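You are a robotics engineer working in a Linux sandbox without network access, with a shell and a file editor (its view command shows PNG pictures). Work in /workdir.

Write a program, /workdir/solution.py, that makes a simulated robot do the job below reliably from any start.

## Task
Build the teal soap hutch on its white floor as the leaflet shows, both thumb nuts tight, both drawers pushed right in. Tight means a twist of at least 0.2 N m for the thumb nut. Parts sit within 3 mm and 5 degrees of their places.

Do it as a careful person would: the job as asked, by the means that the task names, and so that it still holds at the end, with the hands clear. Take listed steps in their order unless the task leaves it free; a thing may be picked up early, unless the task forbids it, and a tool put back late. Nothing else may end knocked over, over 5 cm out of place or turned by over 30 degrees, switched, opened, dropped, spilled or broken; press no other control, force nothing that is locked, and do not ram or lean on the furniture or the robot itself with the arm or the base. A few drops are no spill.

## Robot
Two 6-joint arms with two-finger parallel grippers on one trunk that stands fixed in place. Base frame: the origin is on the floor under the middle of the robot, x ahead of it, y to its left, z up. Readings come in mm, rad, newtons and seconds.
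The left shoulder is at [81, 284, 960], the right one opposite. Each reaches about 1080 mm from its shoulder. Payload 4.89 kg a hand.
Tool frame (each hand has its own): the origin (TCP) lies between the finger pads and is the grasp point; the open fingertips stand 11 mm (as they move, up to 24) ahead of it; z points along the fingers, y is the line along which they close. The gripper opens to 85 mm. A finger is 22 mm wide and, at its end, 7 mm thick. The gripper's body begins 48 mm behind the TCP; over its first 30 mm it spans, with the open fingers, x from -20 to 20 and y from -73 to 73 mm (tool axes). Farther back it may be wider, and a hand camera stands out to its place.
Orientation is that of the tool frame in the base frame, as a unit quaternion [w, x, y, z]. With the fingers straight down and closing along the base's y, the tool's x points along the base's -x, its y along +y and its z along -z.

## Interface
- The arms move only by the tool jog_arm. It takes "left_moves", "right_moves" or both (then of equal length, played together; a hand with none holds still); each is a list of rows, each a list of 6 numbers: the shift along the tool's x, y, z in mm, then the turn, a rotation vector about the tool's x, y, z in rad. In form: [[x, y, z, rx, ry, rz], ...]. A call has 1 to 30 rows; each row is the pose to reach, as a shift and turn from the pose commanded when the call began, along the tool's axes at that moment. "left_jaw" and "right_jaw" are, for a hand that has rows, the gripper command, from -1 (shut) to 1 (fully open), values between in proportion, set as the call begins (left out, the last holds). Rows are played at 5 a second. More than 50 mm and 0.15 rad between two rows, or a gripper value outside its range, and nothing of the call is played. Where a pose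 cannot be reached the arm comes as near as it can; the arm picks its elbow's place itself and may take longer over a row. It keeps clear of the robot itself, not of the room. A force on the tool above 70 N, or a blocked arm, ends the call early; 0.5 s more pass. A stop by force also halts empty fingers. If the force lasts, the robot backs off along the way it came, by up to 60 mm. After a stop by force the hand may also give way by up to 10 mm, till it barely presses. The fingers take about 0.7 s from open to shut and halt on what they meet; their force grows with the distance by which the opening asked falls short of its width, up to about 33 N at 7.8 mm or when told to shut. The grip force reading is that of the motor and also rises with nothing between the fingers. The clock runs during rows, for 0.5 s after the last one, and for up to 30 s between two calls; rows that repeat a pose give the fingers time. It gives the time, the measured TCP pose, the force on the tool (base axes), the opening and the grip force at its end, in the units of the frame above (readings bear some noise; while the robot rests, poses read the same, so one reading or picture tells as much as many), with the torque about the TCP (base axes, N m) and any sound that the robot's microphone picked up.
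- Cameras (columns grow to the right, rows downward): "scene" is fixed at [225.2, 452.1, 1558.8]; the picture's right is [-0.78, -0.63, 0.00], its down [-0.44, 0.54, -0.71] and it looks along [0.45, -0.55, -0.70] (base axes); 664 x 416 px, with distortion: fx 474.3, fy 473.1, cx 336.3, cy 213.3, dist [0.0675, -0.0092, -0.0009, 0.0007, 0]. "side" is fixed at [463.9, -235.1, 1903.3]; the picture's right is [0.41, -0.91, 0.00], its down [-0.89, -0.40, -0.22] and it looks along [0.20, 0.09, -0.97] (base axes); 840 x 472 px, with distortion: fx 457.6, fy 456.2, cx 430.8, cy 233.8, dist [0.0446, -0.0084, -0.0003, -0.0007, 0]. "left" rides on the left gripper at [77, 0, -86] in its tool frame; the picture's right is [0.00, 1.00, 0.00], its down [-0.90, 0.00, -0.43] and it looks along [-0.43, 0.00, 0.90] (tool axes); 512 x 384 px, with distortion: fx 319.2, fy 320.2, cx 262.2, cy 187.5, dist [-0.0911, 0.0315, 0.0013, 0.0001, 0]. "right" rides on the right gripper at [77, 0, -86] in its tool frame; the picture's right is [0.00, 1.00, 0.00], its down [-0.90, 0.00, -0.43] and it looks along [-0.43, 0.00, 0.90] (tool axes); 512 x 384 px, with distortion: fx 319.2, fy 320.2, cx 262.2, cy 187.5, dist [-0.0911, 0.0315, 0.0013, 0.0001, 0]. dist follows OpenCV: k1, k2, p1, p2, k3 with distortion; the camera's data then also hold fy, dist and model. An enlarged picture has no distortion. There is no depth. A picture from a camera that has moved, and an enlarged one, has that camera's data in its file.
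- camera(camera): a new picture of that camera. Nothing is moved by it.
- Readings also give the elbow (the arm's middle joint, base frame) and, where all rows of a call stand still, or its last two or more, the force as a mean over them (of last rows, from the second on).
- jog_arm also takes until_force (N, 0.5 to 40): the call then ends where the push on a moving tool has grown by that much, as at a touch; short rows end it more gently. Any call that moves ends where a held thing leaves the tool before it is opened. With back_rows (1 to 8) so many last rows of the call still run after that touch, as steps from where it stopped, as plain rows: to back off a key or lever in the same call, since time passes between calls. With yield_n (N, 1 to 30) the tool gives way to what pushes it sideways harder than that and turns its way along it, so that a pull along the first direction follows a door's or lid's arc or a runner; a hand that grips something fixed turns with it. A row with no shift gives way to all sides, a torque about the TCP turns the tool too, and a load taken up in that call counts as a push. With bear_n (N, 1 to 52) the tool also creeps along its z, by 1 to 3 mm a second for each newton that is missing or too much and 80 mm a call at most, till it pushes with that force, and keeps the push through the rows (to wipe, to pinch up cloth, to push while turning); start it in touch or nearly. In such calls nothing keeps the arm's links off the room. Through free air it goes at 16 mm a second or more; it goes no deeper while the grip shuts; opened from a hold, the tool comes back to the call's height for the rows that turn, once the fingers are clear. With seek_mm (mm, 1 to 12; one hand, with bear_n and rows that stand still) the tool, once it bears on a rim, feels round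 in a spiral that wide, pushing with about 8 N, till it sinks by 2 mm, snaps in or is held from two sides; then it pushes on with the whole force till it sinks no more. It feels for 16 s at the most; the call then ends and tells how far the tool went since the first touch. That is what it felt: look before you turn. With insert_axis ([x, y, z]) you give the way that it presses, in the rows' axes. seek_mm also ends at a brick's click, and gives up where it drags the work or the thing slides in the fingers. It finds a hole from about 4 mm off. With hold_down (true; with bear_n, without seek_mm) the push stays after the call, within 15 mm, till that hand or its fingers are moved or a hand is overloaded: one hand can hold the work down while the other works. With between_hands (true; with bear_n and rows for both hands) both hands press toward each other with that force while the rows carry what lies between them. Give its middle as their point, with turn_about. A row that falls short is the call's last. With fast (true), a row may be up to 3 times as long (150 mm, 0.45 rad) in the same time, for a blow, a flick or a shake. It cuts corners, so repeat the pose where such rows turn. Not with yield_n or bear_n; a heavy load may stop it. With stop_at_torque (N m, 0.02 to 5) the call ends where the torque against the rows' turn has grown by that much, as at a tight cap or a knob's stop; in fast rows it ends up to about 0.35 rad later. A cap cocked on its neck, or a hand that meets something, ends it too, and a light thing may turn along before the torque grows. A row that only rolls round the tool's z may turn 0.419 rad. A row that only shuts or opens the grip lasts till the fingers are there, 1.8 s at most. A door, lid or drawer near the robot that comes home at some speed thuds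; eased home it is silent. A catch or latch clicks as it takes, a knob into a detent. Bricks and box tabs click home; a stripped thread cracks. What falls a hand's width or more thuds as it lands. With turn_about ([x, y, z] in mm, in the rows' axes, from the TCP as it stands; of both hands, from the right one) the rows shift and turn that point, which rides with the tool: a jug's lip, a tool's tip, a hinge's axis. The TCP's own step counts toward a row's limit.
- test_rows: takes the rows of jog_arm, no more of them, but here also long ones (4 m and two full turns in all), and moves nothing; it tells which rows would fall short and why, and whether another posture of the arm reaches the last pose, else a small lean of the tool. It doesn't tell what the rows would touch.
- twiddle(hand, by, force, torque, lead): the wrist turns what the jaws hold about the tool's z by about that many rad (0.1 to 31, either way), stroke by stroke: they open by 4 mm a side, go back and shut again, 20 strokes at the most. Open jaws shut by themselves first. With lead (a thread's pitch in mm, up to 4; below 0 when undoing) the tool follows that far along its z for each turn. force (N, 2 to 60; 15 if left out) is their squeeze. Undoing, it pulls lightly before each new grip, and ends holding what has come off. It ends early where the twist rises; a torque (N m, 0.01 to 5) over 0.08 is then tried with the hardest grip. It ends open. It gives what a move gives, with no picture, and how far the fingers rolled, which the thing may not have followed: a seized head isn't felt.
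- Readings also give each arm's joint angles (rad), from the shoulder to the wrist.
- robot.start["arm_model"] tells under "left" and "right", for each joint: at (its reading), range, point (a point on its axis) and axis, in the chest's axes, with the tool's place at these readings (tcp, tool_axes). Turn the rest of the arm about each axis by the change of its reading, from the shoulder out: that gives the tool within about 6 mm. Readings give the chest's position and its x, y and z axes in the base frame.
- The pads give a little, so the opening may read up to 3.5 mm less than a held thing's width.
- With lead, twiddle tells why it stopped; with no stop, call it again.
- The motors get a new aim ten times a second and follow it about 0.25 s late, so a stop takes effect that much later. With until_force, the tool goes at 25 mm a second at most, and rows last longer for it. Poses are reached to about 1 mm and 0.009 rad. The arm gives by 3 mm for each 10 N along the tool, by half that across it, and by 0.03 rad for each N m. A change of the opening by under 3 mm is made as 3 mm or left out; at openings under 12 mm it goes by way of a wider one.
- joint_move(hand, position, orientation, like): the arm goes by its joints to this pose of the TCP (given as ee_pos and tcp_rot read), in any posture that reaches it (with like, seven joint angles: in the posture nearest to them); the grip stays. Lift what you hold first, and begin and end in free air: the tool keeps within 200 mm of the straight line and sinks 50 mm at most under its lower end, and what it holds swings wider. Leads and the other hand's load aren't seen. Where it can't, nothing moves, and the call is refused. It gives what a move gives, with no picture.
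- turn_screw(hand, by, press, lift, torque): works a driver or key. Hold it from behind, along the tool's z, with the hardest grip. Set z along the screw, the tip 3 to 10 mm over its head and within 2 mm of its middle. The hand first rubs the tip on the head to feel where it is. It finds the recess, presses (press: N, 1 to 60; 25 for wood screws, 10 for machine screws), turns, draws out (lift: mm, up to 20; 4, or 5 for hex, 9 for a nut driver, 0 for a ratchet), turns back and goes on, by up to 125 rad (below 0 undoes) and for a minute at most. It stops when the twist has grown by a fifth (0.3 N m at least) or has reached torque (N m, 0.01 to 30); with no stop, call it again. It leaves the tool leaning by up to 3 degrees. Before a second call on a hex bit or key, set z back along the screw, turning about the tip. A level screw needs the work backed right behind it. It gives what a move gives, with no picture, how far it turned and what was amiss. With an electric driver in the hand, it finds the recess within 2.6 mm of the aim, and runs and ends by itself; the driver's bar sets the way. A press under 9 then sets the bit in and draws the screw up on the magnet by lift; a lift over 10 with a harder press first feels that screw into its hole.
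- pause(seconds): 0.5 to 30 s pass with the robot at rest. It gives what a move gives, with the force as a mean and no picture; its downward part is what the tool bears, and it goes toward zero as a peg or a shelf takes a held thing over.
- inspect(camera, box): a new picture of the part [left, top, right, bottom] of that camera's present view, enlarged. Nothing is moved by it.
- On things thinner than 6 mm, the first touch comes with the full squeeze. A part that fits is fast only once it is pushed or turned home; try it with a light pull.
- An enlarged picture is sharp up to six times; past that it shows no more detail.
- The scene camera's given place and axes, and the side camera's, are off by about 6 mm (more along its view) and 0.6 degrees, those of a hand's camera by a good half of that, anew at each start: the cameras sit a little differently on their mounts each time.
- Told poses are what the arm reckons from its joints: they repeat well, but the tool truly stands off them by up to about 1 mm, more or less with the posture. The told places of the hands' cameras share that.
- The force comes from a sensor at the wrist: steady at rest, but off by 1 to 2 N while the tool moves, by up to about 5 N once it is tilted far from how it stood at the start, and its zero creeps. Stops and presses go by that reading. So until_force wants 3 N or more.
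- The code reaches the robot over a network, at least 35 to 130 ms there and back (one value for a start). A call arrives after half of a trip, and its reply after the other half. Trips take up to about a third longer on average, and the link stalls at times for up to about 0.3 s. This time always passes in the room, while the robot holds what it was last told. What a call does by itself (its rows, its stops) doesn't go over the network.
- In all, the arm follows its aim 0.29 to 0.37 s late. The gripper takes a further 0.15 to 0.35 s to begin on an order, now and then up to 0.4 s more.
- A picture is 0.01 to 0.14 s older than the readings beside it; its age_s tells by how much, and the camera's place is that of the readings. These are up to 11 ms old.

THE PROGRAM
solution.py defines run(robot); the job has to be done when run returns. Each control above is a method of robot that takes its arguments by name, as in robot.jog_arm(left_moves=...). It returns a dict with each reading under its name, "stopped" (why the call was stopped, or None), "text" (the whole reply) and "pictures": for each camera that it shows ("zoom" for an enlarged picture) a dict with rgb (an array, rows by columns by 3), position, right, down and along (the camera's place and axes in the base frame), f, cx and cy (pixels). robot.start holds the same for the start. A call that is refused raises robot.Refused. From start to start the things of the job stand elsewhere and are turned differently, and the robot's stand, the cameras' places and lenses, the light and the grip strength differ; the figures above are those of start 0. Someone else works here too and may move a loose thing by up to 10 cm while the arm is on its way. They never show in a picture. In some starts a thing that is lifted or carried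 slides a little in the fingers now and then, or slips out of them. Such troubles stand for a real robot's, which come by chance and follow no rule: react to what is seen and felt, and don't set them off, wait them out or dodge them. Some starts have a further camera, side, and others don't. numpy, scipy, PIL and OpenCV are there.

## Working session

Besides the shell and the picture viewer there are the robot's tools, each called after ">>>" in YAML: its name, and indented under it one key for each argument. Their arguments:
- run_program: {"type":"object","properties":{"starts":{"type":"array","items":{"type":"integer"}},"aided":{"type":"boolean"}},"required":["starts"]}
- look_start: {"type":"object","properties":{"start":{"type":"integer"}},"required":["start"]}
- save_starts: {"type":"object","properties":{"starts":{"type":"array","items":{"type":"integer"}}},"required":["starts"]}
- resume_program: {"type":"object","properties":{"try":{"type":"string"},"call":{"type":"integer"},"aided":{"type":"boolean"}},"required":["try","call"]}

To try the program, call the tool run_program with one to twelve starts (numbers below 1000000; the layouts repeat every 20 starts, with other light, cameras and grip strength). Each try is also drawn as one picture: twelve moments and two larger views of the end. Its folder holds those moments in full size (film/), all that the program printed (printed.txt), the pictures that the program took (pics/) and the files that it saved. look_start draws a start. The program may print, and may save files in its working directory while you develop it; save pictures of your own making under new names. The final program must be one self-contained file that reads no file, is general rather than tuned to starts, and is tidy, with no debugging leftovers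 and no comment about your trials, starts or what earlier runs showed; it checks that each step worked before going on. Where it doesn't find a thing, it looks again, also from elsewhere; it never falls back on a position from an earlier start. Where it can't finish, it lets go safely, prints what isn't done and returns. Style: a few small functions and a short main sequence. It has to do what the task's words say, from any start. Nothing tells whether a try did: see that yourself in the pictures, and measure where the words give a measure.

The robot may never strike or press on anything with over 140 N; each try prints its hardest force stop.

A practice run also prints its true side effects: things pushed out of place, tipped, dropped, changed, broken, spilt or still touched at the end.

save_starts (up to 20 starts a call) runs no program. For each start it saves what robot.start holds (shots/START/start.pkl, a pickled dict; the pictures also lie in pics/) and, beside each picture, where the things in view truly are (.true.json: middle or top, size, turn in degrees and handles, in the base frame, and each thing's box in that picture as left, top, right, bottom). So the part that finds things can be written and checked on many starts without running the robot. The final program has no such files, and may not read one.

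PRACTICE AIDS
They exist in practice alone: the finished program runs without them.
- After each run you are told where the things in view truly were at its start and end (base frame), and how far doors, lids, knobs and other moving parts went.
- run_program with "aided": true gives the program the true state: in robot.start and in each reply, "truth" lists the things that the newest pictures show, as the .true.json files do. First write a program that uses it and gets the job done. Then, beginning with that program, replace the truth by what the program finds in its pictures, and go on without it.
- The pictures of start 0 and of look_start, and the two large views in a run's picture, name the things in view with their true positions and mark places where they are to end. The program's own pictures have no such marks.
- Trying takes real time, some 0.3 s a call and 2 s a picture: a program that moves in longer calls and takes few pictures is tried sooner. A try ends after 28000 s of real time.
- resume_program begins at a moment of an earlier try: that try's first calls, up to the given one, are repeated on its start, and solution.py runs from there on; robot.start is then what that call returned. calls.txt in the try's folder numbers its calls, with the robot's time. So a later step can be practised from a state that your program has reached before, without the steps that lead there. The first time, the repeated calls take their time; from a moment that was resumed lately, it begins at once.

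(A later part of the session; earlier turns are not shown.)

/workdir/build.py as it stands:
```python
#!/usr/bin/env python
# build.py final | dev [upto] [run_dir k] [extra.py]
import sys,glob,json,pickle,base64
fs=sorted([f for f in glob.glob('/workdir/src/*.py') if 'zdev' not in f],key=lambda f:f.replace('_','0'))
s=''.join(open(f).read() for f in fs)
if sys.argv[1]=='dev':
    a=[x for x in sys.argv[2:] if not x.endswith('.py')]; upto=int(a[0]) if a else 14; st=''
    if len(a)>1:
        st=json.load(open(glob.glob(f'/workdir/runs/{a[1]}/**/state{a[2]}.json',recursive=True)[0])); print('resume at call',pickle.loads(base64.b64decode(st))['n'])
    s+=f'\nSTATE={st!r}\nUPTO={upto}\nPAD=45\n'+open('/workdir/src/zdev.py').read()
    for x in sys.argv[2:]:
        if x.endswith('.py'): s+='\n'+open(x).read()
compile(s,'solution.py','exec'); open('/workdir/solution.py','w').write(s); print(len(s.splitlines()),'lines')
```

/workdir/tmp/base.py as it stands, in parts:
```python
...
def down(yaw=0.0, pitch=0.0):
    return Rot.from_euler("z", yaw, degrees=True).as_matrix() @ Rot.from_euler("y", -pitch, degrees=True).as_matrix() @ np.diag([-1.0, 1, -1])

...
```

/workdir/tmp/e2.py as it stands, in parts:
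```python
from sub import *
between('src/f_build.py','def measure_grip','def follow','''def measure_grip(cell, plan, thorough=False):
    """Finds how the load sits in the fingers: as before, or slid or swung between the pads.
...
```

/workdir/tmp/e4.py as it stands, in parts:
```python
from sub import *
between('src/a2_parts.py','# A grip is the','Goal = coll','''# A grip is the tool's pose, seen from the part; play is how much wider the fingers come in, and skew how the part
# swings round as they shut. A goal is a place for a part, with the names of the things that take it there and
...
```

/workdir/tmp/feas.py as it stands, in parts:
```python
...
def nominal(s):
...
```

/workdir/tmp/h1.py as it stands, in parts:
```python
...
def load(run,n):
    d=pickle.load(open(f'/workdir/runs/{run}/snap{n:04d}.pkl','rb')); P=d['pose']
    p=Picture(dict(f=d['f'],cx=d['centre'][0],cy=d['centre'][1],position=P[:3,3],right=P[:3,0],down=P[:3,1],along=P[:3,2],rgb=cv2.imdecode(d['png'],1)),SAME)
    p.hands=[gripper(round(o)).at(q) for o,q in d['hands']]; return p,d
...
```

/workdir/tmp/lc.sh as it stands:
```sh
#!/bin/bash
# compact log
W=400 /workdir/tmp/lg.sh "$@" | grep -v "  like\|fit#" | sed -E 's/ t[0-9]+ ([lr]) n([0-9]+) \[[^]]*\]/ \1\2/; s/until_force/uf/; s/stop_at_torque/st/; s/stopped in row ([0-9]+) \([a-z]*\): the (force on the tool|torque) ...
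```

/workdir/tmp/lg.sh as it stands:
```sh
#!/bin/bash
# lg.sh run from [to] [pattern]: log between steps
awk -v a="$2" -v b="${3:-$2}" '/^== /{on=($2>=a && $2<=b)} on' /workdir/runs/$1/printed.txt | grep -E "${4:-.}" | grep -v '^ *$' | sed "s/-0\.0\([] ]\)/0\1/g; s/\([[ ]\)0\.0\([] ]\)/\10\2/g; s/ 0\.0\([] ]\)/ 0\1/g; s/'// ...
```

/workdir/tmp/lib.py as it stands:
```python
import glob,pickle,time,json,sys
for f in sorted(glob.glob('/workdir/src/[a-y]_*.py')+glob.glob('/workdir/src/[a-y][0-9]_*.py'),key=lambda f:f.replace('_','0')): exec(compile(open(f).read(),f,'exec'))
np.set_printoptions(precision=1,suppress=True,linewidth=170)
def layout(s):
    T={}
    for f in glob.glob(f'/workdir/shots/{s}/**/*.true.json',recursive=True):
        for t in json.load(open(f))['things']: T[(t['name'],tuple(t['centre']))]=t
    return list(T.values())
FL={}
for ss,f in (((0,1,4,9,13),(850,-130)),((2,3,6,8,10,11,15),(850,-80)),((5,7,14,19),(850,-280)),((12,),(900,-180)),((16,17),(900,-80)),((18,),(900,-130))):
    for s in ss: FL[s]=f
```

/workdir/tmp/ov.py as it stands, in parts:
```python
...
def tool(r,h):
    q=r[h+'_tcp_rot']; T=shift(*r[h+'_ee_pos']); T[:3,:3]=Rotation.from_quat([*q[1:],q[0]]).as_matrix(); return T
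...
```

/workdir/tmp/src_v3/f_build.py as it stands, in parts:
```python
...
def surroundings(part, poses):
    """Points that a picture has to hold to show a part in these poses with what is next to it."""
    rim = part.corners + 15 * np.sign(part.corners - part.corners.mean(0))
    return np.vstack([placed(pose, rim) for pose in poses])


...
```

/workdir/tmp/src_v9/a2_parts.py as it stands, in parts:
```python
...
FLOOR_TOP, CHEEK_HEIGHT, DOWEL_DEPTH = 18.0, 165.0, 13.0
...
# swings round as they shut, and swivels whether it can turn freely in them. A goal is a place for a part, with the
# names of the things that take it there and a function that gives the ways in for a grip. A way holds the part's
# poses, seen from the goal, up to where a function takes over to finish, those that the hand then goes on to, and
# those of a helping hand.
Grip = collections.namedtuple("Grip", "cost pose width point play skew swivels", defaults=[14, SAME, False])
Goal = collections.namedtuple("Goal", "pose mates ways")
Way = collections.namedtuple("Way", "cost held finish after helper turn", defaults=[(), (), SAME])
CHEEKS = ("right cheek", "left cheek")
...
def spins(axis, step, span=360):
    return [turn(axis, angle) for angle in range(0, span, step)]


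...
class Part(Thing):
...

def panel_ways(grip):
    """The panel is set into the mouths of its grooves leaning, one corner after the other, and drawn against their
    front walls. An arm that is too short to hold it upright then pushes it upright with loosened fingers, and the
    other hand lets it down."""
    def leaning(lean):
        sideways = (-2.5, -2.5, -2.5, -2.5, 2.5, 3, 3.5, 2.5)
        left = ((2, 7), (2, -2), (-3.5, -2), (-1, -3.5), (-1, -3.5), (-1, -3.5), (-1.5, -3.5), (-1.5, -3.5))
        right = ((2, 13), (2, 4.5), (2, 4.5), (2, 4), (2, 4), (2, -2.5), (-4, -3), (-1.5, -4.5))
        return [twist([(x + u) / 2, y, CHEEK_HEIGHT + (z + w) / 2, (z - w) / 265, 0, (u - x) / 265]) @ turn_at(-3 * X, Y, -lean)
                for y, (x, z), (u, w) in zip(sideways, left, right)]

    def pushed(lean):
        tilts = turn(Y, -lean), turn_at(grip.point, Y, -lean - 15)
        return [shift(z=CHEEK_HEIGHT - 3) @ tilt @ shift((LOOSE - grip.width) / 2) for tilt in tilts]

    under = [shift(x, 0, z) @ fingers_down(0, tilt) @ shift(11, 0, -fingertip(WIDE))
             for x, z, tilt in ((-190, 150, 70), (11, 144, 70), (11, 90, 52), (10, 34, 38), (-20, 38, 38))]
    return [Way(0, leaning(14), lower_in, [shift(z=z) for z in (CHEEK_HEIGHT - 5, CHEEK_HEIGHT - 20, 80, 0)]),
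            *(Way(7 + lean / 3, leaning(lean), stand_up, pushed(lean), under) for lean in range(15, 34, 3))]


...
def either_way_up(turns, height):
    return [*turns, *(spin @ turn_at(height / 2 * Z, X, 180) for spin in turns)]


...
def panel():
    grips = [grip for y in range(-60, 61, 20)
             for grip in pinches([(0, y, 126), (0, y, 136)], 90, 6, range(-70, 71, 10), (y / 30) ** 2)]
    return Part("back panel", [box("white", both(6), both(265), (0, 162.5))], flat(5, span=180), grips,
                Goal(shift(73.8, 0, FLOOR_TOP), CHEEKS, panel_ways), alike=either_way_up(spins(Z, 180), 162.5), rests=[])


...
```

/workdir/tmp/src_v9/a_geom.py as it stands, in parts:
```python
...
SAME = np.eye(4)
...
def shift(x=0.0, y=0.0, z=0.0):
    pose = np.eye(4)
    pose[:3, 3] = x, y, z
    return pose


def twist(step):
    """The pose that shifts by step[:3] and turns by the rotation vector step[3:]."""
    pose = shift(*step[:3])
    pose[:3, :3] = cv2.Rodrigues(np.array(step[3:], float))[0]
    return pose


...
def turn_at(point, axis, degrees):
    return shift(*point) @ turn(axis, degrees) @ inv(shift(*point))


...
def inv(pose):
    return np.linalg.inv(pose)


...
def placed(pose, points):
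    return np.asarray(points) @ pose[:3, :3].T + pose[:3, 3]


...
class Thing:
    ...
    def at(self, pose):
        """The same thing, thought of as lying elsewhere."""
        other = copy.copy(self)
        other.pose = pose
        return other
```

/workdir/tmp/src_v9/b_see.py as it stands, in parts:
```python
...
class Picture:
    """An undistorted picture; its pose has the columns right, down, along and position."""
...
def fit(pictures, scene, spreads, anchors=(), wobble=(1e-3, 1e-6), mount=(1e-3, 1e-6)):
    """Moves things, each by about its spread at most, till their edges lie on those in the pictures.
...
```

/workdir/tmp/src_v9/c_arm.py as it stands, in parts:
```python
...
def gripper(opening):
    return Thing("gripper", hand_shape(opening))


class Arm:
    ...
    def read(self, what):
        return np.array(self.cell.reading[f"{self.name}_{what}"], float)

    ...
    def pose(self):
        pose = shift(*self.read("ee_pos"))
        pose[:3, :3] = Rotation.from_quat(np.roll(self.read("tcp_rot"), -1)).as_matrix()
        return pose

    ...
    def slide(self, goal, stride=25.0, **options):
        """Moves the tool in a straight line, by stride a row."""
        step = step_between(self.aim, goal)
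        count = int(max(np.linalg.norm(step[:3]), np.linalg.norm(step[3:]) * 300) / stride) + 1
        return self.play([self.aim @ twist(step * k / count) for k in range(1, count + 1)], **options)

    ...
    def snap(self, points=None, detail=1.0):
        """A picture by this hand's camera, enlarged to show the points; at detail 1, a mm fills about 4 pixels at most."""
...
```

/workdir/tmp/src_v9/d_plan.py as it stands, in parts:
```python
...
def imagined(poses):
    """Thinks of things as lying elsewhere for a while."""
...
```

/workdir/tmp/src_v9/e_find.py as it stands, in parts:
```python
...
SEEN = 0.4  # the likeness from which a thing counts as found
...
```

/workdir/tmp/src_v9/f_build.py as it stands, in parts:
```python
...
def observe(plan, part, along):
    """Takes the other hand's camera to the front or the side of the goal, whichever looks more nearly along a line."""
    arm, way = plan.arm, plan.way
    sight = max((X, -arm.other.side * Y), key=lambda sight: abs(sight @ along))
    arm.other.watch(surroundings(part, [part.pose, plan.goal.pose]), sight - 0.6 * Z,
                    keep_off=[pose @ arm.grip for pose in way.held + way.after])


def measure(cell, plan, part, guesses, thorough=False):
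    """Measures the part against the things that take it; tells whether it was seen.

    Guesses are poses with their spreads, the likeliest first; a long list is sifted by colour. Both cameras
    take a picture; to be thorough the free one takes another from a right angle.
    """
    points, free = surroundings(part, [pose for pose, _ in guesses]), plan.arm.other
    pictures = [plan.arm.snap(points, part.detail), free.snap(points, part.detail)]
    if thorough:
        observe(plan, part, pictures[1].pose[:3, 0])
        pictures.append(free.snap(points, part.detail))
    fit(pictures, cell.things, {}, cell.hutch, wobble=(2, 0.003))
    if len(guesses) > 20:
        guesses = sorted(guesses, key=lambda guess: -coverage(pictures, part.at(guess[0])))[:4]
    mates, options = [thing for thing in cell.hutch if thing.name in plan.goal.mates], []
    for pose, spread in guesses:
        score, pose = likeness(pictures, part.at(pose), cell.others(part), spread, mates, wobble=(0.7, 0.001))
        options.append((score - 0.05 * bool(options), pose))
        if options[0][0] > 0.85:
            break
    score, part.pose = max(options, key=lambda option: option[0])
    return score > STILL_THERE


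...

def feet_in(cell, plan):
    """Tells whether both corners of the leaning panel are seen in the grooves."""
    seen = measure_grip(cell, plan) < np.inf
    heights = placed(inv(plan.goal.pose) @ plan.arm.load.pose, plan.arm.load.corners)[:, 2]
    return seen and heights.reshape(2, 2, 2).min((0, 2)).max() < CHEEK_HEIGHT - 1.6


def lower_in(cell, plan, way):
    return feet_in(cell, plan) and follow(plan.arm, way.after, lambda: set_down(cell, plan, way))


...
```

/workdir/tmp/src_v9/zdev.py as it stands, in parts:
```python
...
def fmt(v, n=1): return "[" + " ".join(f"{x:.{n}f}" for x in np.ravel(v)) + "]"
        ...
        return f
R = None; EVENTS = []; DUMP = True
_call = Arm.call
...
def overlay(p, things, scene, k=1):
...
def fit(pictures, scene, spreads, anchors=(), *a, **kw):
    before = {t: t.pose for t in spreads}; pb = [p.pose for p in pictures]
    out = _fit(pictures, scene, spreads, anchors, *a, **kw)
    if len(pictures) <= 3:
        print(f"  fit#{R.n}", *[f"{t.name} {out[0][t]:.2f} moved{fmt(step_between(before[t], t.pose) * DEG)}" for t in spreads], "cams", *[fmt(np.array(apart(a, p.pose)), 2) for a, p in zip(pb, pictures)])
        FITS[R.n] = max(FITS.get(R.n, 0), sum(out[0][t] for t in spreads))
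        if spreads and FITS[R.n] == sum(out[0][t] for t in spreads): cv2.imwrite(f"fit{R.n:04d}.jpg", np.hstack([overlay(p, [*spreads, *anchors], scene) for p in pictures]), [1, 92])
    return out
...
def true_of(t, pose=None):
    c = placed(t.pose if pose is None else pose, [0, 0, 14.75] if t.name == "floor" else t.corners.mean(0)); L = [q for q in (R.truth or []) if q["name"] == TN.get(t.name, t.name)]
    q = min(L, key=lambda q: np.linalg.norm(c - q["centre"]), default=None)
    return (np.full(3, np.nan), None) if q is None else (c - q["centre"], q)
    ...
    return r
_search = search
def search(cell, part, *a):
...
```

```bash
cd /workdir; python - <<'E'
import cv2,numpy as np,glob,json
F={260:-130,261:-130,262:-80,263:-80,264:-130,265:-280,266:-80,267:-280,268:-80,269:-130,270:-80}
N={262:228,266:253,270:227,263:226,268:227,260:228}
tiles=[]
for s,n in N.items():
    f=glob.glob(f'runs/034_start{s}/pics/{n:03d}_*.png')[0]; im=cv2.imread(f); d=json.load(open(f[:-3]+'json'))
    row=[]
    for y in (132,-132):
        p=np.array([924,F[s]+y,923.])-d['position']; u=d['cx']+d['f']*(p@d['right'])/(p@d['along']); v=d['cy']+d['f']*(p@d['down'])/(p@d['along'])
        r=int(d['f']*30/(p@d['along'])); c=cv2.getRectSubPix(im,(2*r,2*r),(u,v))[::-1,::-1]
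        c=cv2.resize(c,(320,320),interpolation=cv2.INTER_CUBIC); cv2.putText(c,f'{s} {"L" if y>0 else "R"}',(4,18),0,0.6,(0,255,255),2); row.append(c)
    tiles.append(np.vstack(row)); print(s,d['position'],d['f'])
cv2.imwrite('tmp/m1.png',np.hstack(tiles))
E
W=190 tmp/lc.sh 030_start202 6 | head -70
```

```text
262 [820.7, -407.8, 1172.2] 415.4
266 [820.8, -410.5, 1171.3] 412.3
270 [820.1, -411.5, 1170.8] 412.3
263 [823.2, -407.6, 1172.0] 416.9
268 [824.1, -407.4, 1170.3] 413.8
260 [827.2, 198.9, 1172.5] 405.5
== 6 back panel from call 170
plan back panel: left cost 16.6 pt [0 -20 126] tilt 40 lean 18 stand_up 34.2s
#171 r13 {jaw: 1.0} -> [430.3 -470.6 1159.8] F[0.4 0.8 0] T[-0.08 0.05 -0.01] o85.0
#172 l14 {jaw: -0.53} -> [760.8 334.7 950.8] F[0.3 -0.8 -0.3] T[0.05 0.03 0.06] o20.5
#174 l1  -> [776.4 335.6 934.4] F[-0.2 -1.3 -0.5] T[0.08 -0.06 0.08] o20.5
#175 l10 {uf: 8} -> [807.4 335.4 897.3] F[0.4 -1.0 -0.3] T[0.08 0.03 0.07] o20.5
#176 l3 {jaw: -1.0} -> [807.3 335.4 897.7] F[0.2 -1.0 0] T[0.10 0.00 0.08] o5.9
#177 l5  -> [807.4 335.4 942.6] F[0.4 -1.1 -2.4] T[0.09 0.01 0.07] o5.9
#178 l24  -> [862.2 -51.0 1106.1] F[-0.4 -0.6 -1.8] T[0.08 -0.01 0.05] o5.9
#179 r12 {jaw: 1.0} -> [533.0 -179.0 1156.0] F[-0.6 1.2 -0.6] T[-0.11 -0.16 -0.15] o85.0
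meas#181 back panel held err [-1.7 1.7 0.1] rel [-0.5 0.3 0.1] tilt 18 yaw -90.0 [-13.8 -1.9 204.0 28.5 -1.5 -177.2]
#182 l5  -> [871.4 -49.9 1075.3] F[-0.3 -0.7 -1.9] T[0.08 -0.01 0.04] o5.9
#185 r13 {jaw: 1.0} -> [850.6 -299.2 1143.0] F[-1.6 0.9 -0.2] T[-0.07 -0.23 -0.15] o85.0
meas#186 back panel held err [-0.3 2.7 -0.8] rel [0.9 1.4 -0.8] tilt 21 yaw -90.0 [2.0 -1.5 175.3 32.5 -2.1 -176.7]
#187 l1 {uf: 7} -> [871.6 -51.1 1075.9] F[-0.5 -0.6 -2.2] T[0.04 -0.02 0.03] o5.9
#188 l8 {uf: 7} -> [871.3 -50.9 1067.6] F[-0.5 -0.6 -1.8] T[0.09 -0.01 0.07] o5.9
#189 l6 {uf: 7} -> [868.4 -51.7 1068.0] F[0 -0.9 -0.4] T[0.28 -0.14 0.02] o5.9
#190 l3 {uf: 7} -> [868.9 -50.1 1067.1] F[0.1 -1.3 0.7] T[0.34 -0.23 -0.02] o5.9
#191 l4 {uf: 7} -> [869.4 -47.5 1066.1] F[0.5 -0.9 -1.7] T[0.10 -0.14 -0.08] o5.9
#192 l6 {uf: 7} -> [869.5 -50.3 1063.8] F[0.1 -0.9 -1.3] T[0.12 -0.11 -0.01] o5.9
#193 l6 {uf: 7} -> [867.0 -48.9 1064.1] F[1.4 -1.0 -1.1] T[0.03 -0.35 -0.05] o5.9
#194 l3 {uf: 7} -> [867.8 -52.2 1062.4] F[1.0 -0.4 -0.4] T[0.11 -0.26 0.00] o5.9
meas#196 back panel held err [-0.6 2.1 0.1] rel [-0.4 0.7 0.6] tilt 22 yaw -90.0 [0.6 -0.2 162.5 33.6 0.1 -176.7]
feet [-3.5 -3.6]
#197 r26 {jaw: 1.0} -> [719.0 -78.9 901.0] F[-0.3 2.3 -1.6] T[-0.10 -0.28 -0.31] o85.0
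#198 r17  -> [920.3 -78.1 894.6] F[-0.5 2.4 -1.2] T[-0.10 -0.23 -0.33] o85.0
#199 l3 {jaw: -0.62} -> [868.1 -52.2 1062.4] F[-0.7 -0.9 -0.3] T[0.08 -0.04 0.02] o15.8
#200 l5 {jaw: -0.11} -> [883.8 -52.0 1068.0] F[-0.7 -0.4 -0.8] T[-0.02 -0.03 0.01] o38.0
#201 l27 {uf: 5} -> [920.6 -52.3 1077.5] F[-0.8 -1.0 -1.0] T[0.00 -0.11 0.10] o38.0
#202 r19 {uf: 10} -> [918.6 -78.1 845.0] F[-0.8 1.8 -2.3] T[-0.13 -0.12 -0.21] o85.0
#203 r15 {uf: 10} -> [917.4 -78.0 793.1] F[-0.9 1.1 -1.3] T[-0.12 -0.06 -0.09] o85.0
#204 r7 {uf: 10} -> [887.5 -77.8 797.3] F[-0.2 0.8 -1.2] T[-0.06 -0.17 -0.06] o85.0
#205 r17 {jaw: 1.0} -> [724.9 -193.2 1057.7] F[-1.0 0.8 -0.6] T[-0.07 -0.19 -0.09] o85.0
meas#207 back panel free err [-2.3 1.4 0.4] rel [-0.1 0.1 0.5] tilt 0 yaw -90.0 [0 0 0.2 0 0 0]
#208 l9 {uf: 5} -> [902.5 -26.3 1102.3] F[-0.6 -1.1 -1.4] T[-0.02 -0.10 0.09] o38.0
meas#210 back panel free err [-2.3 1.4 0.4] rel [-0.1 0.1 0.5] tilt 0 yaw -90.0 [0.2 0 0.2 0 -0.1 0]
#211 l25 {jaw: 1.0} -> [430.0 469.0 1160.5] F[0.7 -0.1 0.2] T[0.01 0.10 -0.01] o85.0
#212 r15 {jaw: 1.0} -> [430.9 -470.6 1159.6] F[0.2 0.7 -0.3] T[-0.09 0.01 -0.02] o85.0
0#26:0.5 1#49:0.2 2#73:0.2 3#98:0.2 4#122:1.2 5#146:0.9 6#170:0.3 end #210 |  real 1026s
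```

View /workdir/tmp/m1.png

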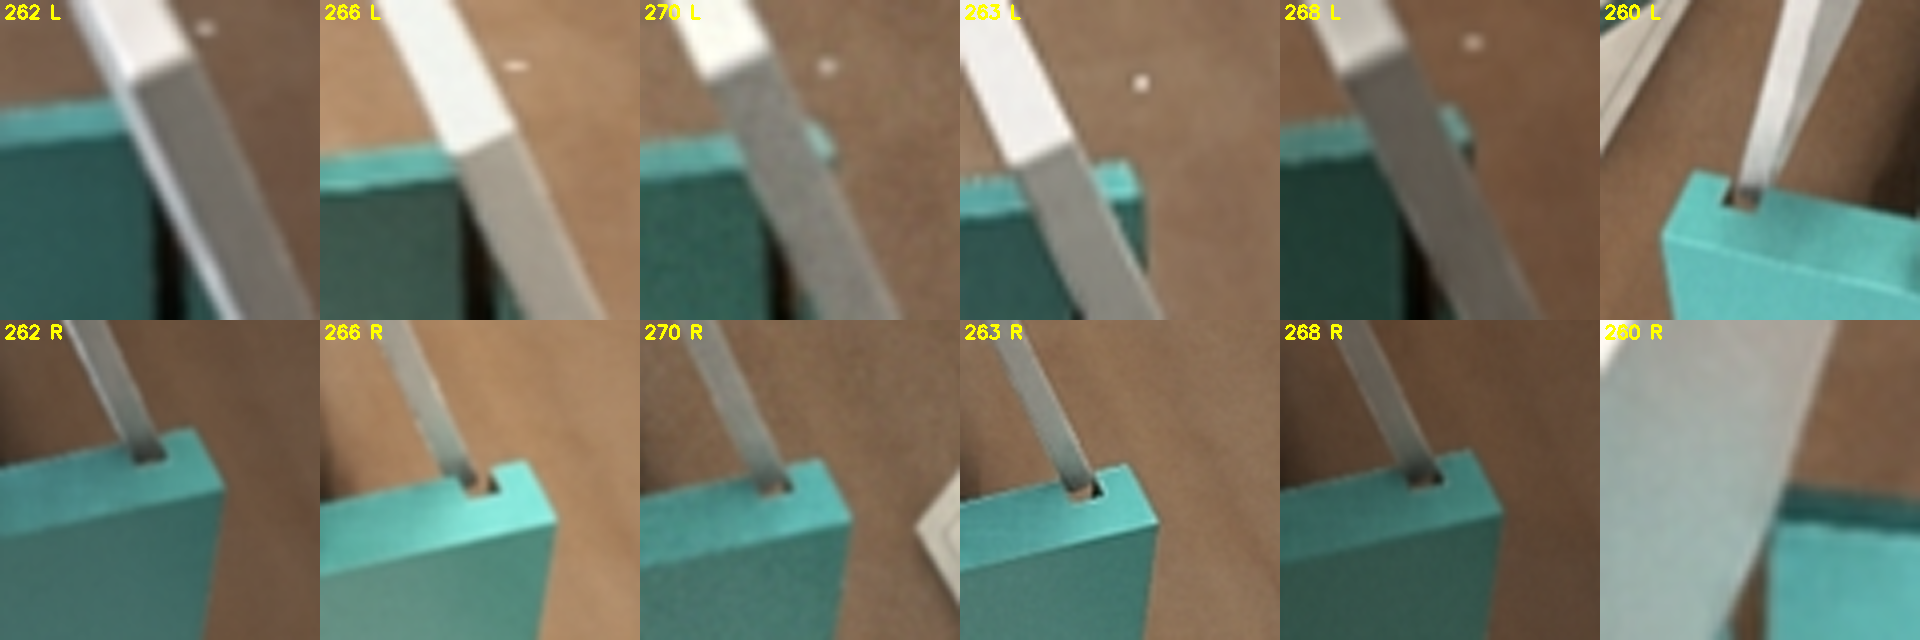

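```bash
cd /workdir; for s in 205 207 212 214 216; do echo == $s; W=150 tmp/lc.sh 030_start$s 6 | grep 'meas\|feet\|plan\|stopp' | sed 's/back panel//' | cut -c1-150; done; python build.py dev >/dev/null; cd tmp; sed -n 1,40p feas.py
```

```text
== 205
plan : right cost 12.0 pt [0 -20 126] tilt 50 lean 14 lower_in 43.5s
meas#207  held err [-0.1 0.6 -0.2] rel [-0.3 0.2 -0.3] tilt 14 yaw 90.0 [-13.6 -2.4 203.9 21.7 -1.9 -178.2]
meas#212  held err [0.5 0.2 -0.2] rel [0.2 -0.2 -0.3] tilt 14 yaw 90.0 [1.8 -1.7 175.8 21.6 -1.9 -178.2]
meas#222  held err [0.1 0.3 -0.3] rel [-0.2 -1.1 0.6] tilt 14 yaw 90.0 [-1.8 4.2 161.7 21.4 2.5 -178.6]
feet [-0.4 -7.6]
meas#233  held err [-0.3 0 0.3] rel [-0.5 -0.4 0.2] tilt 14 yaw 90.0 [-12.9 1.0 203.3 21.6 0.2 -178.1]
meas#238  held err [0.7 0.7 -0.4] rel [0.4 0.3 -0.5] tilt 14 yaw 90.0 [2.5 -1.1 175.7 -22.1 1.7 178.6]
meas#248  held err [1.9 0.8 -0.5] rel [0.7 0.4 -0.6] tilt 14 yaw 90.0 [0.9 0.5 161.6 22.3 0 -178.5]
feet [-4.1 -4. ]
meas#259  free err [1.5 0.3 0.3] rel [0.2 -0.1 0.2] tilt 0 yaw 90.0 [0.6 0 0 0 -0.1 0]
== 207
plan : right cost 11.7 pt [0 -20 126] tilt 50 lean 14 lower_in 62.1s
meas#183  held err [-0.3 -0.7 -0.3] rel [0.3 0.7 -0.4] tilt 14 yaw 90.0 [-13.2 0.8 204.0 22.6 -2.2 -178.4]
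meas#188  held err [-0.4 -0.8 0.3] rel [0.3 0.6 0.2] tilt 14 yaw 90.0 [0.6 -1.8 175.3 21.3 -1.6 -178.6]
meas#198  held err [0.7 -1.1 -0.6] rel [0.4 0.3 -0.1] tilt 14 yaw 90.0 [0.5 -0.6 161.6 22.2 0 -178.6]
feet [-4.2 -4.1]
meas#209  free err [0.2 -1.4 0] rel [-0.2 -0.1 -0.1] tilt 0 yaw 90.0 [0.1 0 -0.3 0 0 0]
== 212
plan : left cost 27.6 pt [0 -60 126] tilt 40 lean 33 stand_up 8.5s
meas#204  held err [-0.6 0.4 -0.4] rel [1.0 0.7 -0.6] tilt 33 yaw -90.0 [-13.3 -1.1 204.4 51.2 -1.2 -172.0]
meas#209  held err [-0.8 -0.1 0.3] rel [0.7 0.2 0.1] tilt 33 yaw -91.0 [0.2 -2.6 176.0 -51.1 2.1 172.4]
meas#219  held err [-0.3 -0.8 0.5] rel [-0.3 -1.0 0.8] tilt 34 yaw -90.0 [-0.2 -3.1 164.9 -52.5 0.8 172.1]
feet [-2.8 -0.8]
meas#230  held err [-0.6 -1.1 0.1] rel [0 -0.8 0] tilt 33 yaw -90.0 [-14.6 -4.2 203.8 -51.0 1.6 172.3]
meas#235  held err [-0.7 -0.4 0.2] rel [-0.1 -0.1 0] tilt 33 yaw -90.0 [1.0 -1.4 175.6 50.6 -1.6 -172.5]
meas#245  held err [-0.9 -1.3 -0.8] rel [-0.9 -1.5 0] tilt 34 yaw -90.0 [0.6 -2.0 163.9 53.0 -0.1 -171.9]
feet [-3.1 -2.6]
meas#256  free err [-2.4 -0.5 0.3] rel [-0.4 -0.2 0.2] tilt 0 yaw -90.0 [0.2 0 -0.1 0.1 0.1 0]
meas#259  free err [-2.7 -0.5 0.4] rel [-0.6 -0.2 0.2] tilt 0 yaw -90.0 [0.2 0 0 0 -0.1 0]
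== 214
plan : right cost 11.0 pt [0 -20 126] tilt 50 lean 14 lower_in 33.8s
meas#236  held err [-2.6 0.5 -0.4] rel [-0.2 0.1 -0.6] tilt 14 yaw 90.0 [-16.0 1.5 202.6 21.8 -1.3 -178.5]
meas#241  held err [-2.5 1.2 -0.7] rel [0 0.8 -0.9] tilt 14 yaw 90.0 [1.2 -0.9 174.3 21.8 -1.4 -178.5]
meas#251  held err [0.3 1.2 -2.3] rel [1.7 -1.2 -1.5] tilt 14 yaw 89.0 [-0.3 -1.9 161.6 -21.5 1.3 178.2]
feet [-5.9 -2.3]
meas#268  held err [-1.7 0.7 -0.6] rel [0.7 -0.2 -0.7] tilt 14 yaw 90.0 [-12.9 -2.1 203.5 21.9 -2.2 -178.7]
meas#273  held err [-1.5 2.1 0.2] rel [0.9 1.2 0.1] tilt 14 yaw 90.0 [2.4 -0.2 176.3 -22.1 1.6 178.6]
meas#283  held err [-1.4 1.4 -0.7] rel [0.5 0 -0.3] tilt 15 yaw 90.0 [0.2 0.2 162.6 -22.9 0.4 178.5]
feet [-3.8 -2.6]
meas#294  free err [-1.9 -0.1 0.5] rel [-0.5 -1.1 0.4] tilt 0 yaw 90.0 [0.5 0 0.2 0 -0.2 -0.2]
== 216
plan : left cost 20.4 pt [0 -20 126] tilt 40 lean 30 stand_up 20.2s
meas#181  held err [0.3 -0.7 0.4] rel [1.4 0.4 0.3] tilt 30 yaw -90.0 [-12.7 1.1 205.0 46.6 -1.7 -173.4]
meas#186  held err [-1.4 0.1 0.2] rel [-0.3 1.1 0.1] tilt 30 yaw -90.0 [0.8 -1.5 176.9 -46.9 1.9 173.7]
meas#196  held err [0.3 -1.6 -0.4] rel [-0.1 -0.5 0] tilt 31 yaw -90.0 [0.9 -0.2 163.6 47.5 0.2 -173.5]
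feet [-2.7 -3.2]
meas#207  free err [-1.0 -2.2 0.4] rel [0 -1.2 0.3] tilt 0 yaw -90.0 [0.2 0 0 0.1 0 -0.1]
meas#210  free err [-1.0 -2.2 0.2] rel [0.1 -1.1 0.1] tilt 0 yaw -90.0 [0.5 0 -0.2 0 -0.1 -0.2]
from lib import *
class C(Cell):
    def __init__(s): pass
import os; ONLY=[x for x in os.environ.get('ONLY','').split(',') if x]
def nominal(s):
    c=C(); c.reading=pickle.load(open(f'/workdir/shots/{s}/start.pkl','rb')); c.arms=[Arm(c,'left',1),Arm(c,'right',-1)]
    F=shift(*FL[s],740); c.floor=Thing('floor',floor_shape(),F); T=layout(s)
    P=lambda t:shift(*t['centre'][:2],740)@turn(Z,t['yaw']+90)
    get=lambda n:sorted([t for t in T if t['name']==n],key=lambda t:t['centre'][1])
    parts=[]
    def add(p,pose): p.pose=pose; parts.append(p)
    for h,y in zip(HOLES,PEGS): add(dowel(h),F@shift(-200,355+y,5))
    add(cheek('right cheek',-1),F@shift(-20,279.5,5)); add(cheek('left cheek',1),F@shift(-20,349.5,5))
    add(panel(),F@shift(-15,415,5)@turn(Z,90))
    for t in get('divided shelf')[:1]: add(shelf(),P(t))
    add(rod(),F@shift(-5,215,29)@turn(Z,90))
    for t in get('hutch roof')[:1]: add(roof(),P(t))
    for t,side in zip(get('thumb nut'),(-1,1)): add(nut(side),P(t))
    for t,side in zip(get('token drawer')[::-1],(1,-1)): add(drawer(side),P(t)@shift(8.5))
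    c.things=[c.floor,Thing('dowel strip',strip_shape(),F@shift(-200,355,5)),Thing('comb',comb_shape(),parts[4].pose),Thing('rests',rests_shape(),parts[8].pose)]+parts
    c.fences=[Thing("leaflet", [box("white", (200, 400), both(1400), (0, 280))], F)]; c.unseen=[]; settle(c,parts)
    return c,parts
def show(p,pl):
    a=pl.arm; tk=p.pose@pl.take@pl.grip.pose; tilt=np.degrees(np.arccos(-pl.grip.pose[2,2])); lean=np.degrees(np.arccos(min(1,pl.way.held[0][2,2])))
    return f'{p.name[:6]}:{a.name[0]} c{pl.cost:.0f} y{pl.grip.point[1]:.0f} t{tilt:.0f} l{lean:.0f} sp{a.spare(tk):.0f}/{min(a.spare(w@pl.grip.pose) for w in pl.way.held+list(pl.way.after)):.0f}'+(' '+pl.way.finish.__name__ if p.name=='back panel' else '')
if __name__=='__main__':
  for s in map(int,sys.argv[1:]):
    c,parts=nominal(s); o=f'{s} {FL[s]}'; t0=time.time()
    def move(pl,p):
        global o
        o+=f' | DETOUR {pl.way.finish.__name__} {show(p,pl)} by {pl.goal.pose[:2,3]-p.pose[:2,3]} yaw {np.degrees(np.arctan2(pl.goal.pose[1,0],pl.goal.pose[0,0])):.0f} {time.time()-t0:.0f}s'; p.pose=pl.goal.pose
    try:
        pl=way_aside(c,parts[9],parts[:9])
        if pl: move(pl,parts[9])
        for p in parts:
            if not ONLY or p.name in ONLY:
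                pl=way_home(c,p)
                if pl.goal is not p.home: move(pl,p); pl=way_home(c,p)
                if p.name!='dowel' or pl.cost>8: o+=' | '+show(p,pl)
            p.pose=p.home.pose
```

```bash
cd /workdir/tmp; cat > p1.py <<'E'
from feas import *
import cv2,json,glob
F={260:-130,261:-130,262:-80,263:-80,264:-130,265:-280,266:-80,267:-280,268:-80,269:-130,270:-80}
def pic(s,n):
    f=glob.glob(f'/workdir/runs/034_start{s}/pics/{n:03d}_*.png')[0]; d=json.load(open(f[:-3]+'json')); d['rgb']=cv2.imread(f)[:,:,::-1]
    p=Picture(d,SAME); p.rgb=d['rgb']; p.n=n; return p
def ends(P,Fl):
    """lowest front-bottom corners (left,right) seen from the panel's home"""
    H=Fl@shift(73.8,0,FLOOR_TOP+CHEEK_HEIGHT); c=placed(inv(H)@P,[[x,y,0] for x in (-3,3) for y in (-132.5,132.5)]); c=c[np.argsort(c[:,2]+0*c[:,0])]
    L=c[c[:,1]>0]; Rr=c[c[:,1]<0]; return L[L[:,0].argmin()],Rr[Rr[:,0].argmin()]
CASE={262:((215,216,218),(227,228)),266:((239,240,243),(252,253)),270:((214,215,217),(226,227)),263:((213,214,216),(225,226)),268:((214,215,217),(226,227)),
      260:((215,216,218),(227,228)),261:((215,216,218),(227,228)),264:((217,218,220),(229,230)),269:((214,215,217),(227,228)),267:((216,217,219),(229,230)),265:((217,218,220),(230,231))}
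if __name__=='__main__':
  for s in (map(int,sys.argv[1:]) if sys.argv[1:] else CASE):
    c,parts=nominal(s%20); 
    for p in parts[:6]: p.pose=p.home.pose; c.hutch.append(p)
    part=parts[6]; cheeks=parts[4:6]; cam=c.arms[0].camera; have=sorted(int(f.split('/')[-1][:3]) for f in glob.glob(f'/workdir/runs/034_start{s}/pics/*.png'))
    a,b=CASE[s]; a=[n for n in have if n>=a[0]][:3]; b=[n for n in have if n>=b[0]][:2]; out=[]; grip=None
    for ns in (a,b):
        pics=[pic(s,n) for n in ns]; tool=pics[0].pose@inv(cam)
        for p in pics: p.hands=[gripper(6).at(tool),gripper(85).at((p if p is not pics[0] else pics[1]).pose@inv(cam))]
        lean=np.degrees(np.arcsin(abs(tool[2,1])))
        part.pose=part.home.pose@shift(0,0,CHEEK_HEIGHT+(10 if ns is a else -3))@turn_at(-3*X,Y,-lean) if grip is None else tool@inv(grip)
        for t in cheeks: t.pose=t.home.pose
        fit(pics,c.things,{},c.hutch,wobble=(3,0.008)); fit(pics,c.things,{},c.hutch,wobble=(2,0.003))
        if grip is not None: part.pose=tool@inv(grip); pre=ends(part.pose,c.floor.pose)
        for k in (2,1): sc=fit(pics,c.things,{part:k*np.array([2,2,2,.015,.015,.015]),**{t:np.array([.7,.7,.05,.008,.001,.003]) for t in cheeks}},[c.floor],wobble=(0.7,0.001))[0]
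        if grip is None: grip=inv(part.pose)@tool
        tops=[(placed(inv(c.floor.pose)@t.pose,[73.8,0,165])-[73.8,y,183])[:2] for t,y in zip(cheeks[::-1],(135,-135))]
        L,Rr=ends(part.pose,c.floor.pose)
        rel=[np.r_[e[0]-t[0]+3.3, abs(e[1]-t[1])-127.5, e[2]] for e,t in zip((L,Rr),tops)]
        print(s,ns,f'lean {lean:.0f} {np.degrees(np.arccos(part.pose[2,2])):.0f} sc {sc[part]:.2f} tops',*tops,'(x from front wall, overlap, z) L',rel[0],'R',rel[1],flush=True)
        out.append(np.hstack([overlay(p,[part,*cheeks],c.things) for p in pics[-2:]]))
    cv2.imwrite(f'p_{s}.png',np.hstack(out))
E
(OMP_NUM_THREADS=1 python p1.py 262 266 270 263 268 > p1a.txt 2>&1 &); OMP_NUM_THREADS=1 python p1.py 260 261 264 269 267 265 > p1b.txt 2>&1; sleep 3; grep -hv 'fit#' p1a.txt p1b.txt
```

```text
Traceback (most recent call last):
  File "/workdir/tmp/p1.py", line 16, in <module>
    for p in parts[:6]: p.pose=p.home.pose; c.hutch.append(p)
                                            ^^^^^^^
AttributeError: 'C' object has no attribute 'hutch'
Traceback (most recent call last):
  File "/workdir/tmp/p1.py", line 16, in <module>
    for p in parts[:6]: p.pose=p.home.pose; c.hutch.append(p)
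                                            ^^^^^^^
AttributeError: 'C' object has no attribute 'hutch'
```

```bash
cd /workdir/tmp; sed -i 's/c,parts=nominal(s%20); $/c,parts=nominal(s%20); c.hutch=[c.floor]/' p1.py; cat lib.py | head -20; (OMP_NUM_THREADS=1 python p1.py 262 266 270 263 268 > p1a.txt 2>&1 &); OMP_NUM_THREADS=1 python p1.py 260 261 264 269 267 265 > p1b.txt 2>&1; sleep 3; grep -hv 'fit#' p1a.txt p1b.txt
```

```text
import glob,pickle,time,json,sys
for f in sorted(glob.glob('/workdir/src/[a-y]_*.py')+glob.glob('/workdir/src/[a-y][0-9]_*.py'),key=lambda f:f.replace('_','0')): exec(compile(open(f).read(),f,'exec'))
np.set_printoptions(precision=1,suppress=True,linewidth=170)
def layout(s):
    T={}
    for f in glob.glob(f'/workdir/shots/{s}/**/*.true.json',recursive=True):
        for t in json.load(open(f))['things']: T[(t['name'],tuple(t['centre']))]=t
    return list(T.values())
FL={}
for ss,f in (((0,1,4,9,13),(850,-130)),((2,3,6,8,10,11,15),(850,-80)),((5,7,14,19),(850,-280)),((12,),(900,-180)),((16,17),(900,-80)),((18,),(900,-130))):
    for s in ss: FL[s]=f
262 [215, 216, 218] lean 21 21 sc 0.96 tops [0.3 0.6] [ 0.2 -0.3] (x from front wall, overlap, z) L [0.2 1.3 6.5] R [ 0.4  7.6 13.3]
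Traceback (most recent call last):
  File "/workdir/tmp/p1.py", line 33, in <module>
    out.append(np.hstack([overlay(p,[part,*cheeks],c.things) for p in pics[-2:]]))
                          ^^^^^^^
NameError: name 'overlay' is not defined
260 [215, 216, 218] lean 14 14 sc 0.86 tops [-0.1  0.6] [-0.   0.4] (x from front wall, overlap, z) L [1.1 3.6 7. ] R [ 2.2  6.2 12.7]
Traceback (most recent call last):
  File "/workdir/tmp/p1.py", line 33, in <module>
    out.append(np.hstack([overlay(p,[part,*cheeks],c.things) for p in pics[-2:]]))
                          ^^^^^^^
NameError: name 'overlay' is not defined
```

```bash
cd /workdir/tmp; sed -n '/^def overlay/,/return im/p' ../src/zdev.py > ov.py; sed -i 's/^import cv2,json,glob/import cv2,json,glob\nexec(open("ov.py").read())/' p1.py; (OMP_NUM_THREADS=1 python p1.py 262 266 270 263 268 > p1a.txt 2>&1 &); OMP_NUM_THREADS=1 python p1.py 260 261 264 269 267 265 > p1b.txt 2>&1; sleep 3; grep -hv 'fit#' p1a.txt p1b.txt | sed 's/(x from front wall, overlap, z)//'
```

```text
262 [215, 216, 218] lean 21 21 sc 0.96 tops [0.3 0.6] [ 0.2 -0.3]  L [0.2 1.3 6.5] R [ 0.4  7.6 13.3]
262 [227, 228] lean 21 21 sc 0.93 tops [0.5 3.7] [-0.1  0.7]  L [-2.1  1.5 -4.7] R [ 1.5  5.5 -4.8]
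266 [239, 240, 243] lean 21 21 sc 0.97 tops [-0.8 -1.2] [-0.9 -0. ]  L [3.3 3.4 6. ] R [ 3.6  7.7 10.6]
266 [252, 253] lean 21 21 sc 0.94 tops [-0.3  1.6] [0.2 0.1]  L [ 1.7  3.3 -4. ] R [-0.5  5.1 -5.4]
270 [214, 215, 217] lean 21 21 sc 0.90 tops [0.1 0.6] [0.1 0.1]  L [2.  2.3 7.6] R [ 1.2  7.2 13.2]
270 [226, 227] lean 21 21 sc 0.93 tops [0.3 2.9] [-0.1  0.4]  L [-2.   1.  -3.1] R [ 0.4  6.5 -1.3]
263 [213, 214, 216] lean 21 21 sc 0.95 tops [ 0.  -0.1] [0.  0.2]  L [3.2 1.5 6.5] R [ 1.8  8.6 13.6]
263 [225, 226] lean 21 21 sc 0.88 tops [-0.2  1.8] [-0.2  0.3]  L [ 1.7  3.4 -4.1] R [ 1.4  5.1 -3. ]
268 [214, 215, 217] lean 21 21 sc 0.93 tops [0.4 0.4] [ 0.1 -0. ]  L [1.9 3.2 7.1] R [ 3.6  6.3 12.4]
268 [226, 227] lean 21 21 sc 0.87 tops [-0.4  1.8] [-0.1  0.1]  L [ 1.8  2.4 -4.6] R [ 1.2  5.8 -2.9]
260 [215, 216, 218] lean 14 14 sc 0.86 tops [-0.1  0.6] [-0.   0.4]  L [1.1 3.6 7. ] R [ 2.2  6.2 12.7]
260 [227, 228] lean 14 14 sc 0.90 tops [-0.4  2.6] [-0.7  1. ]  L [-0.7  7.3 -3.4] R [ 1.4  1.2 -6.5]
261 [215, 216, 218] lean 14 14 sc 0.88 tops [ 0.  -0.4] [-0.2  0.2]  L [2.1 3.  6.8] R [ 1.9  7.5 12.2]
261 [227, 228] lean 14 14 sc 0.92 tops [-0.   0.2] [-0.5  0.7]  L [ 1.3  4.2 -3.7] R [ 0.8  6.2 -4.1]
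264 [217, 218, 220] lean 14 14 sc 0.98 tops [0.1 0.2] [-0.2  0.2]  L [3.2 2.2 7.4] R [ 2.4  7.8 13.5]
264 [229, 230] lean 14 14 sc 0.96 tops [-0.1  0.2] [-0.5  0.6]  L [ 1.   5.7 -3.5] R [ 0.9  4.7 -4.2]
269 [214, 215, 217] lean 14 14 sc 0.82 tops [-0.   0.3] [-0.3  0. ]  L [1.4 2.3 6.3] R [ 2.4  7.3 13.2]
269 [227, 228] lean 14 15 sc 0.94 tops [-0.2  0.2] [-0.5 -0. ]  L [ 1.2  5.7 -4. ] R [ 1.1  4.1 -3.5]
267 [216, 217, 219] lean 14 15 sc 0.78 tops [ 0.1 -0.2] [0.1 0.5]  L [3.3 3.5 7.1] R [ 3.2  7.1 13.1]
267 [229, 230] lean 14 14 sc 0.97 tops [-0.1  0.4] [-0.1  0.5]  L [ 0.7  5.7 -3.1] R [ 1.2  4.4 -3.5]
265 [217, 218, 220] lean 14 14 sc 0.82 tops [ 0.1 -0. ] [-0.   0.2]  L [0.8 2.  6.7] R [ 2.   8.1 13.8]
265 [230, 231] lean 14 14 sc 0.91 tops [ 0.1 -0. ] [ 0.1 -0.6]  L [-0.9 12.4  0.7] R [-0.  -3.2 -8.4]
```

```bash
cd /workdir; python - <<'E'
def sub(p,a,b):
    s=open(p).read(); assert s.count(a)==1,(p,a,s.count(a)); open(p,'w').write(s.replace(a,b))
p='src/a2_parts.py'; f='src/f_build.py'
sub(p,'''names of the things that take it there and a function that gives the ways in for a grip. A way holds the part's
# poses, seen from the goal, up to where a function takes over to finish, those that the hand then goes on to, and
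# those of a helping hand.''','''names of the things that take it there, a function that gives the ways in for a grip, and mouths that want a close
# look. A way holds the part's poses, seen from the goal, up to where a function takes over to finish, those that the
# hand then goes on to, and those of a helping hand.''')
sub(p,'''"Goal", "pose mates ways")''','''"Goal", "pose mates ways mouths", defaults=[()])''')
sub(p,'''Goal(shift(73.8, 0, FLOOR_TOP), CHEEKS, panel_ways), alike=either_way_up(spins(Z, 180), 162.5), rests=[])''',
'''Goal(shift(73.8, 0, FLOOR_TOP), CHEEKS, panel_ways, [(0, y, CHEEK_HEIGHT + 3) for y in (-130, 130)]),
                alike=either_way_up(spins(Z, 180), 162.5), rests=[])''')
s=open(p).read(); a=s.index('def panel_ways'); b=s.index('    def pushed(lean)')
s=s[:a]+'''def panel_ways(grip):
    """The leaning panel is set on the cheeks one corner after the other, rubbed inward till that drops into its groove,
    and drawn against the groove's front wall. An arm that is too short to hold it upright then pushes it upright with
    loosened fingers, and the other hand lets it down."""
    def leaning(lean):
        sideways = (-0.5, -0.5, -2, -1, 1, 1, 2.5, 1, 0)
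        left = ((3, 7), (3, -2), (1.5, -2), (-3, -2.5), (-1, -3.5), (-1, -3.5), (-1, -3.5), (-1.5, -3.5), (-4, -3.5))
        right = ((3, 13), (3, 4.5), (3, 4.5), (3, 4.5), (3, 4), (3, -2), (1.5, -2.5), (-3, -3), (-4, -3.5))
        return [twist([(x + u) / 2, y, CHEEK_HEIGHT + (z + w) / 2, (z - w) / 265, 0, (u - x) / 265]) @ turn_at(-3 * X, Y, -lean)
                for y, (x, z), (u, w) in zip(sideways, left, right)]

'''+s[b:]
open(p,'w').write(s)
s=open(f).read(); a=s.index('def measure(cell'); b=s.index('    if len(guesses) > 20')
s=s[:a]+'''def photograph(cell, plan, part, poses, thorough):
    """Pictures by both cameras of the part, which is in one of the poses, lined up with the hutch. To be thorough
    the free camera takes more from a right angle, and close-ups of the goal's mouths."""
    points, free = surroundings(part, poses), plan.arm.other
    pictures = [plan.arm.snap(points, part.detail), free.snap(points, part.detail)]
    if thorough:
        mouths = [placed(plan.goal.pose, [mouth]) for mouth in plan.goal.mouths]
        pictures += map(free.snap, mouths)
        observe(plan, part, pictures[1].pose[:3, 0])
        pictures += [free.snap(points, part.detail), *map(free.snap, mouths)]
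    fit(pictures, cell.things, {}, cell.hutch, wobble=(2, 0.003))
    return pictures


def measure(cell, plan, part, guesses, thorough=False):
    """Measures the part against the things that take it; tells whether it was seen.

    Guesses are poses with their spreads, the likeliest first; a long list is sifted by colour.
    """
    pictures = photograph(cell, plan, part, [pose for pose, _ in guesses], thorough)
'''+s[b:]
a=s.index('def feet_in'); b=s.index('def lower_in')
s=s[:a]+'''def footing(cell, plan):
    """Measures the leaning panel and the cheeks, which give a little. Tells for each foot how far it is behind the front
    wall of its groove, in from the cheek's face, and below its top."""
    part, cheeks, feet = plan.arm.load, [thing for thing in cell.hutch if thing.name in CHEEKS], []
    pictures = photograph(cell, plan, part, [part.pose], thorough=True)
    with imagined({cheek: cheek.pose for cheek in cheeks}):
        for scale in (2, 1):
            spreads = {part: scale * np.repeat([2, 0.015], 3), **dict.fromkeys(cheeks, np.array([0.7, 0.7, 0.05, 0.008, 0.001, 0.003]))}
            found = fit(pictures, cell.things, spreads, [cell.floor], wobble=(0.7, 0.001))[0]
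        for cheek, side in zip(cheeks, (-1, 1)):
            corners = placed(inv(cheek.pose) @ part.pose, part.corners)
            x, y, z = min(corners, key=lambda corner: abs(corner[1]) + corner[2])
            feet.append((x - 70.5, side * y + 7.5, CHEEK_HEIGHT - z))
    plan.arm.grip = inv(part.pose) @ plan.arm.pose
    return np.array(feet) * (found[part] > SEEN)


def feet_in(cell, plan):
    """Tells whether both feet of the panel, though drawn forward, stay in their grooves; if so, eases that pull."""
    if not (footing(cell, plan) > (-1, 2, 1)).all():
        return False
    plan.arm.slide(shift(3, 0, -0.5) @ plan.arm.aim, 1.5)
    return True


'''+s[b:]
open(f,'w').write(s)
z='src/zdev.py'; s=open(z).read(); s=s.replace('len(pictures) <= 3','len(pictures) <= 7 and pictures[0] not in OVER()').replace('R = None; EVENTS','OVER = lambda: []\nR = None; EVENTS')
s=s.replace('_search = search','''_footing = footing
def footing(cell, plan):
    r = _footing(cell, plan); e, q = true_of(plan.arm.load)
    print(f"  FEET#{R.n} R{fmt(r[0])} L{fmt(r[1])} err {fmt(e)} truth {q and (q['centre'], q['yaw'], q['tilt'])}", [t['centre'][:2] for t in R.truth or [] if 'cheek' in t['name']]); return r
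_search = search''')
open(z,'w').write(s)
open('tmp/pA.py','w').write('''NUDGES = [(0, 0), (0, 0), (0, 2), (0, -2), (-3, 0), (0, 3.5), (0, -3.5), (0, 0), (0, 0), (0, 0)]
_feet_in = feet_in; TRIES = []
def feet_in(cell, plan):
    TRIES.append(0)
    if len(TRIES) < 8:
        footing(cell, plan); return False
    return _feet_in(cell, plan)
''')
E
python build.py dev 7 030_start202 6 tmp/pA.py
```

```text
resume at call 170
1965 lines
```

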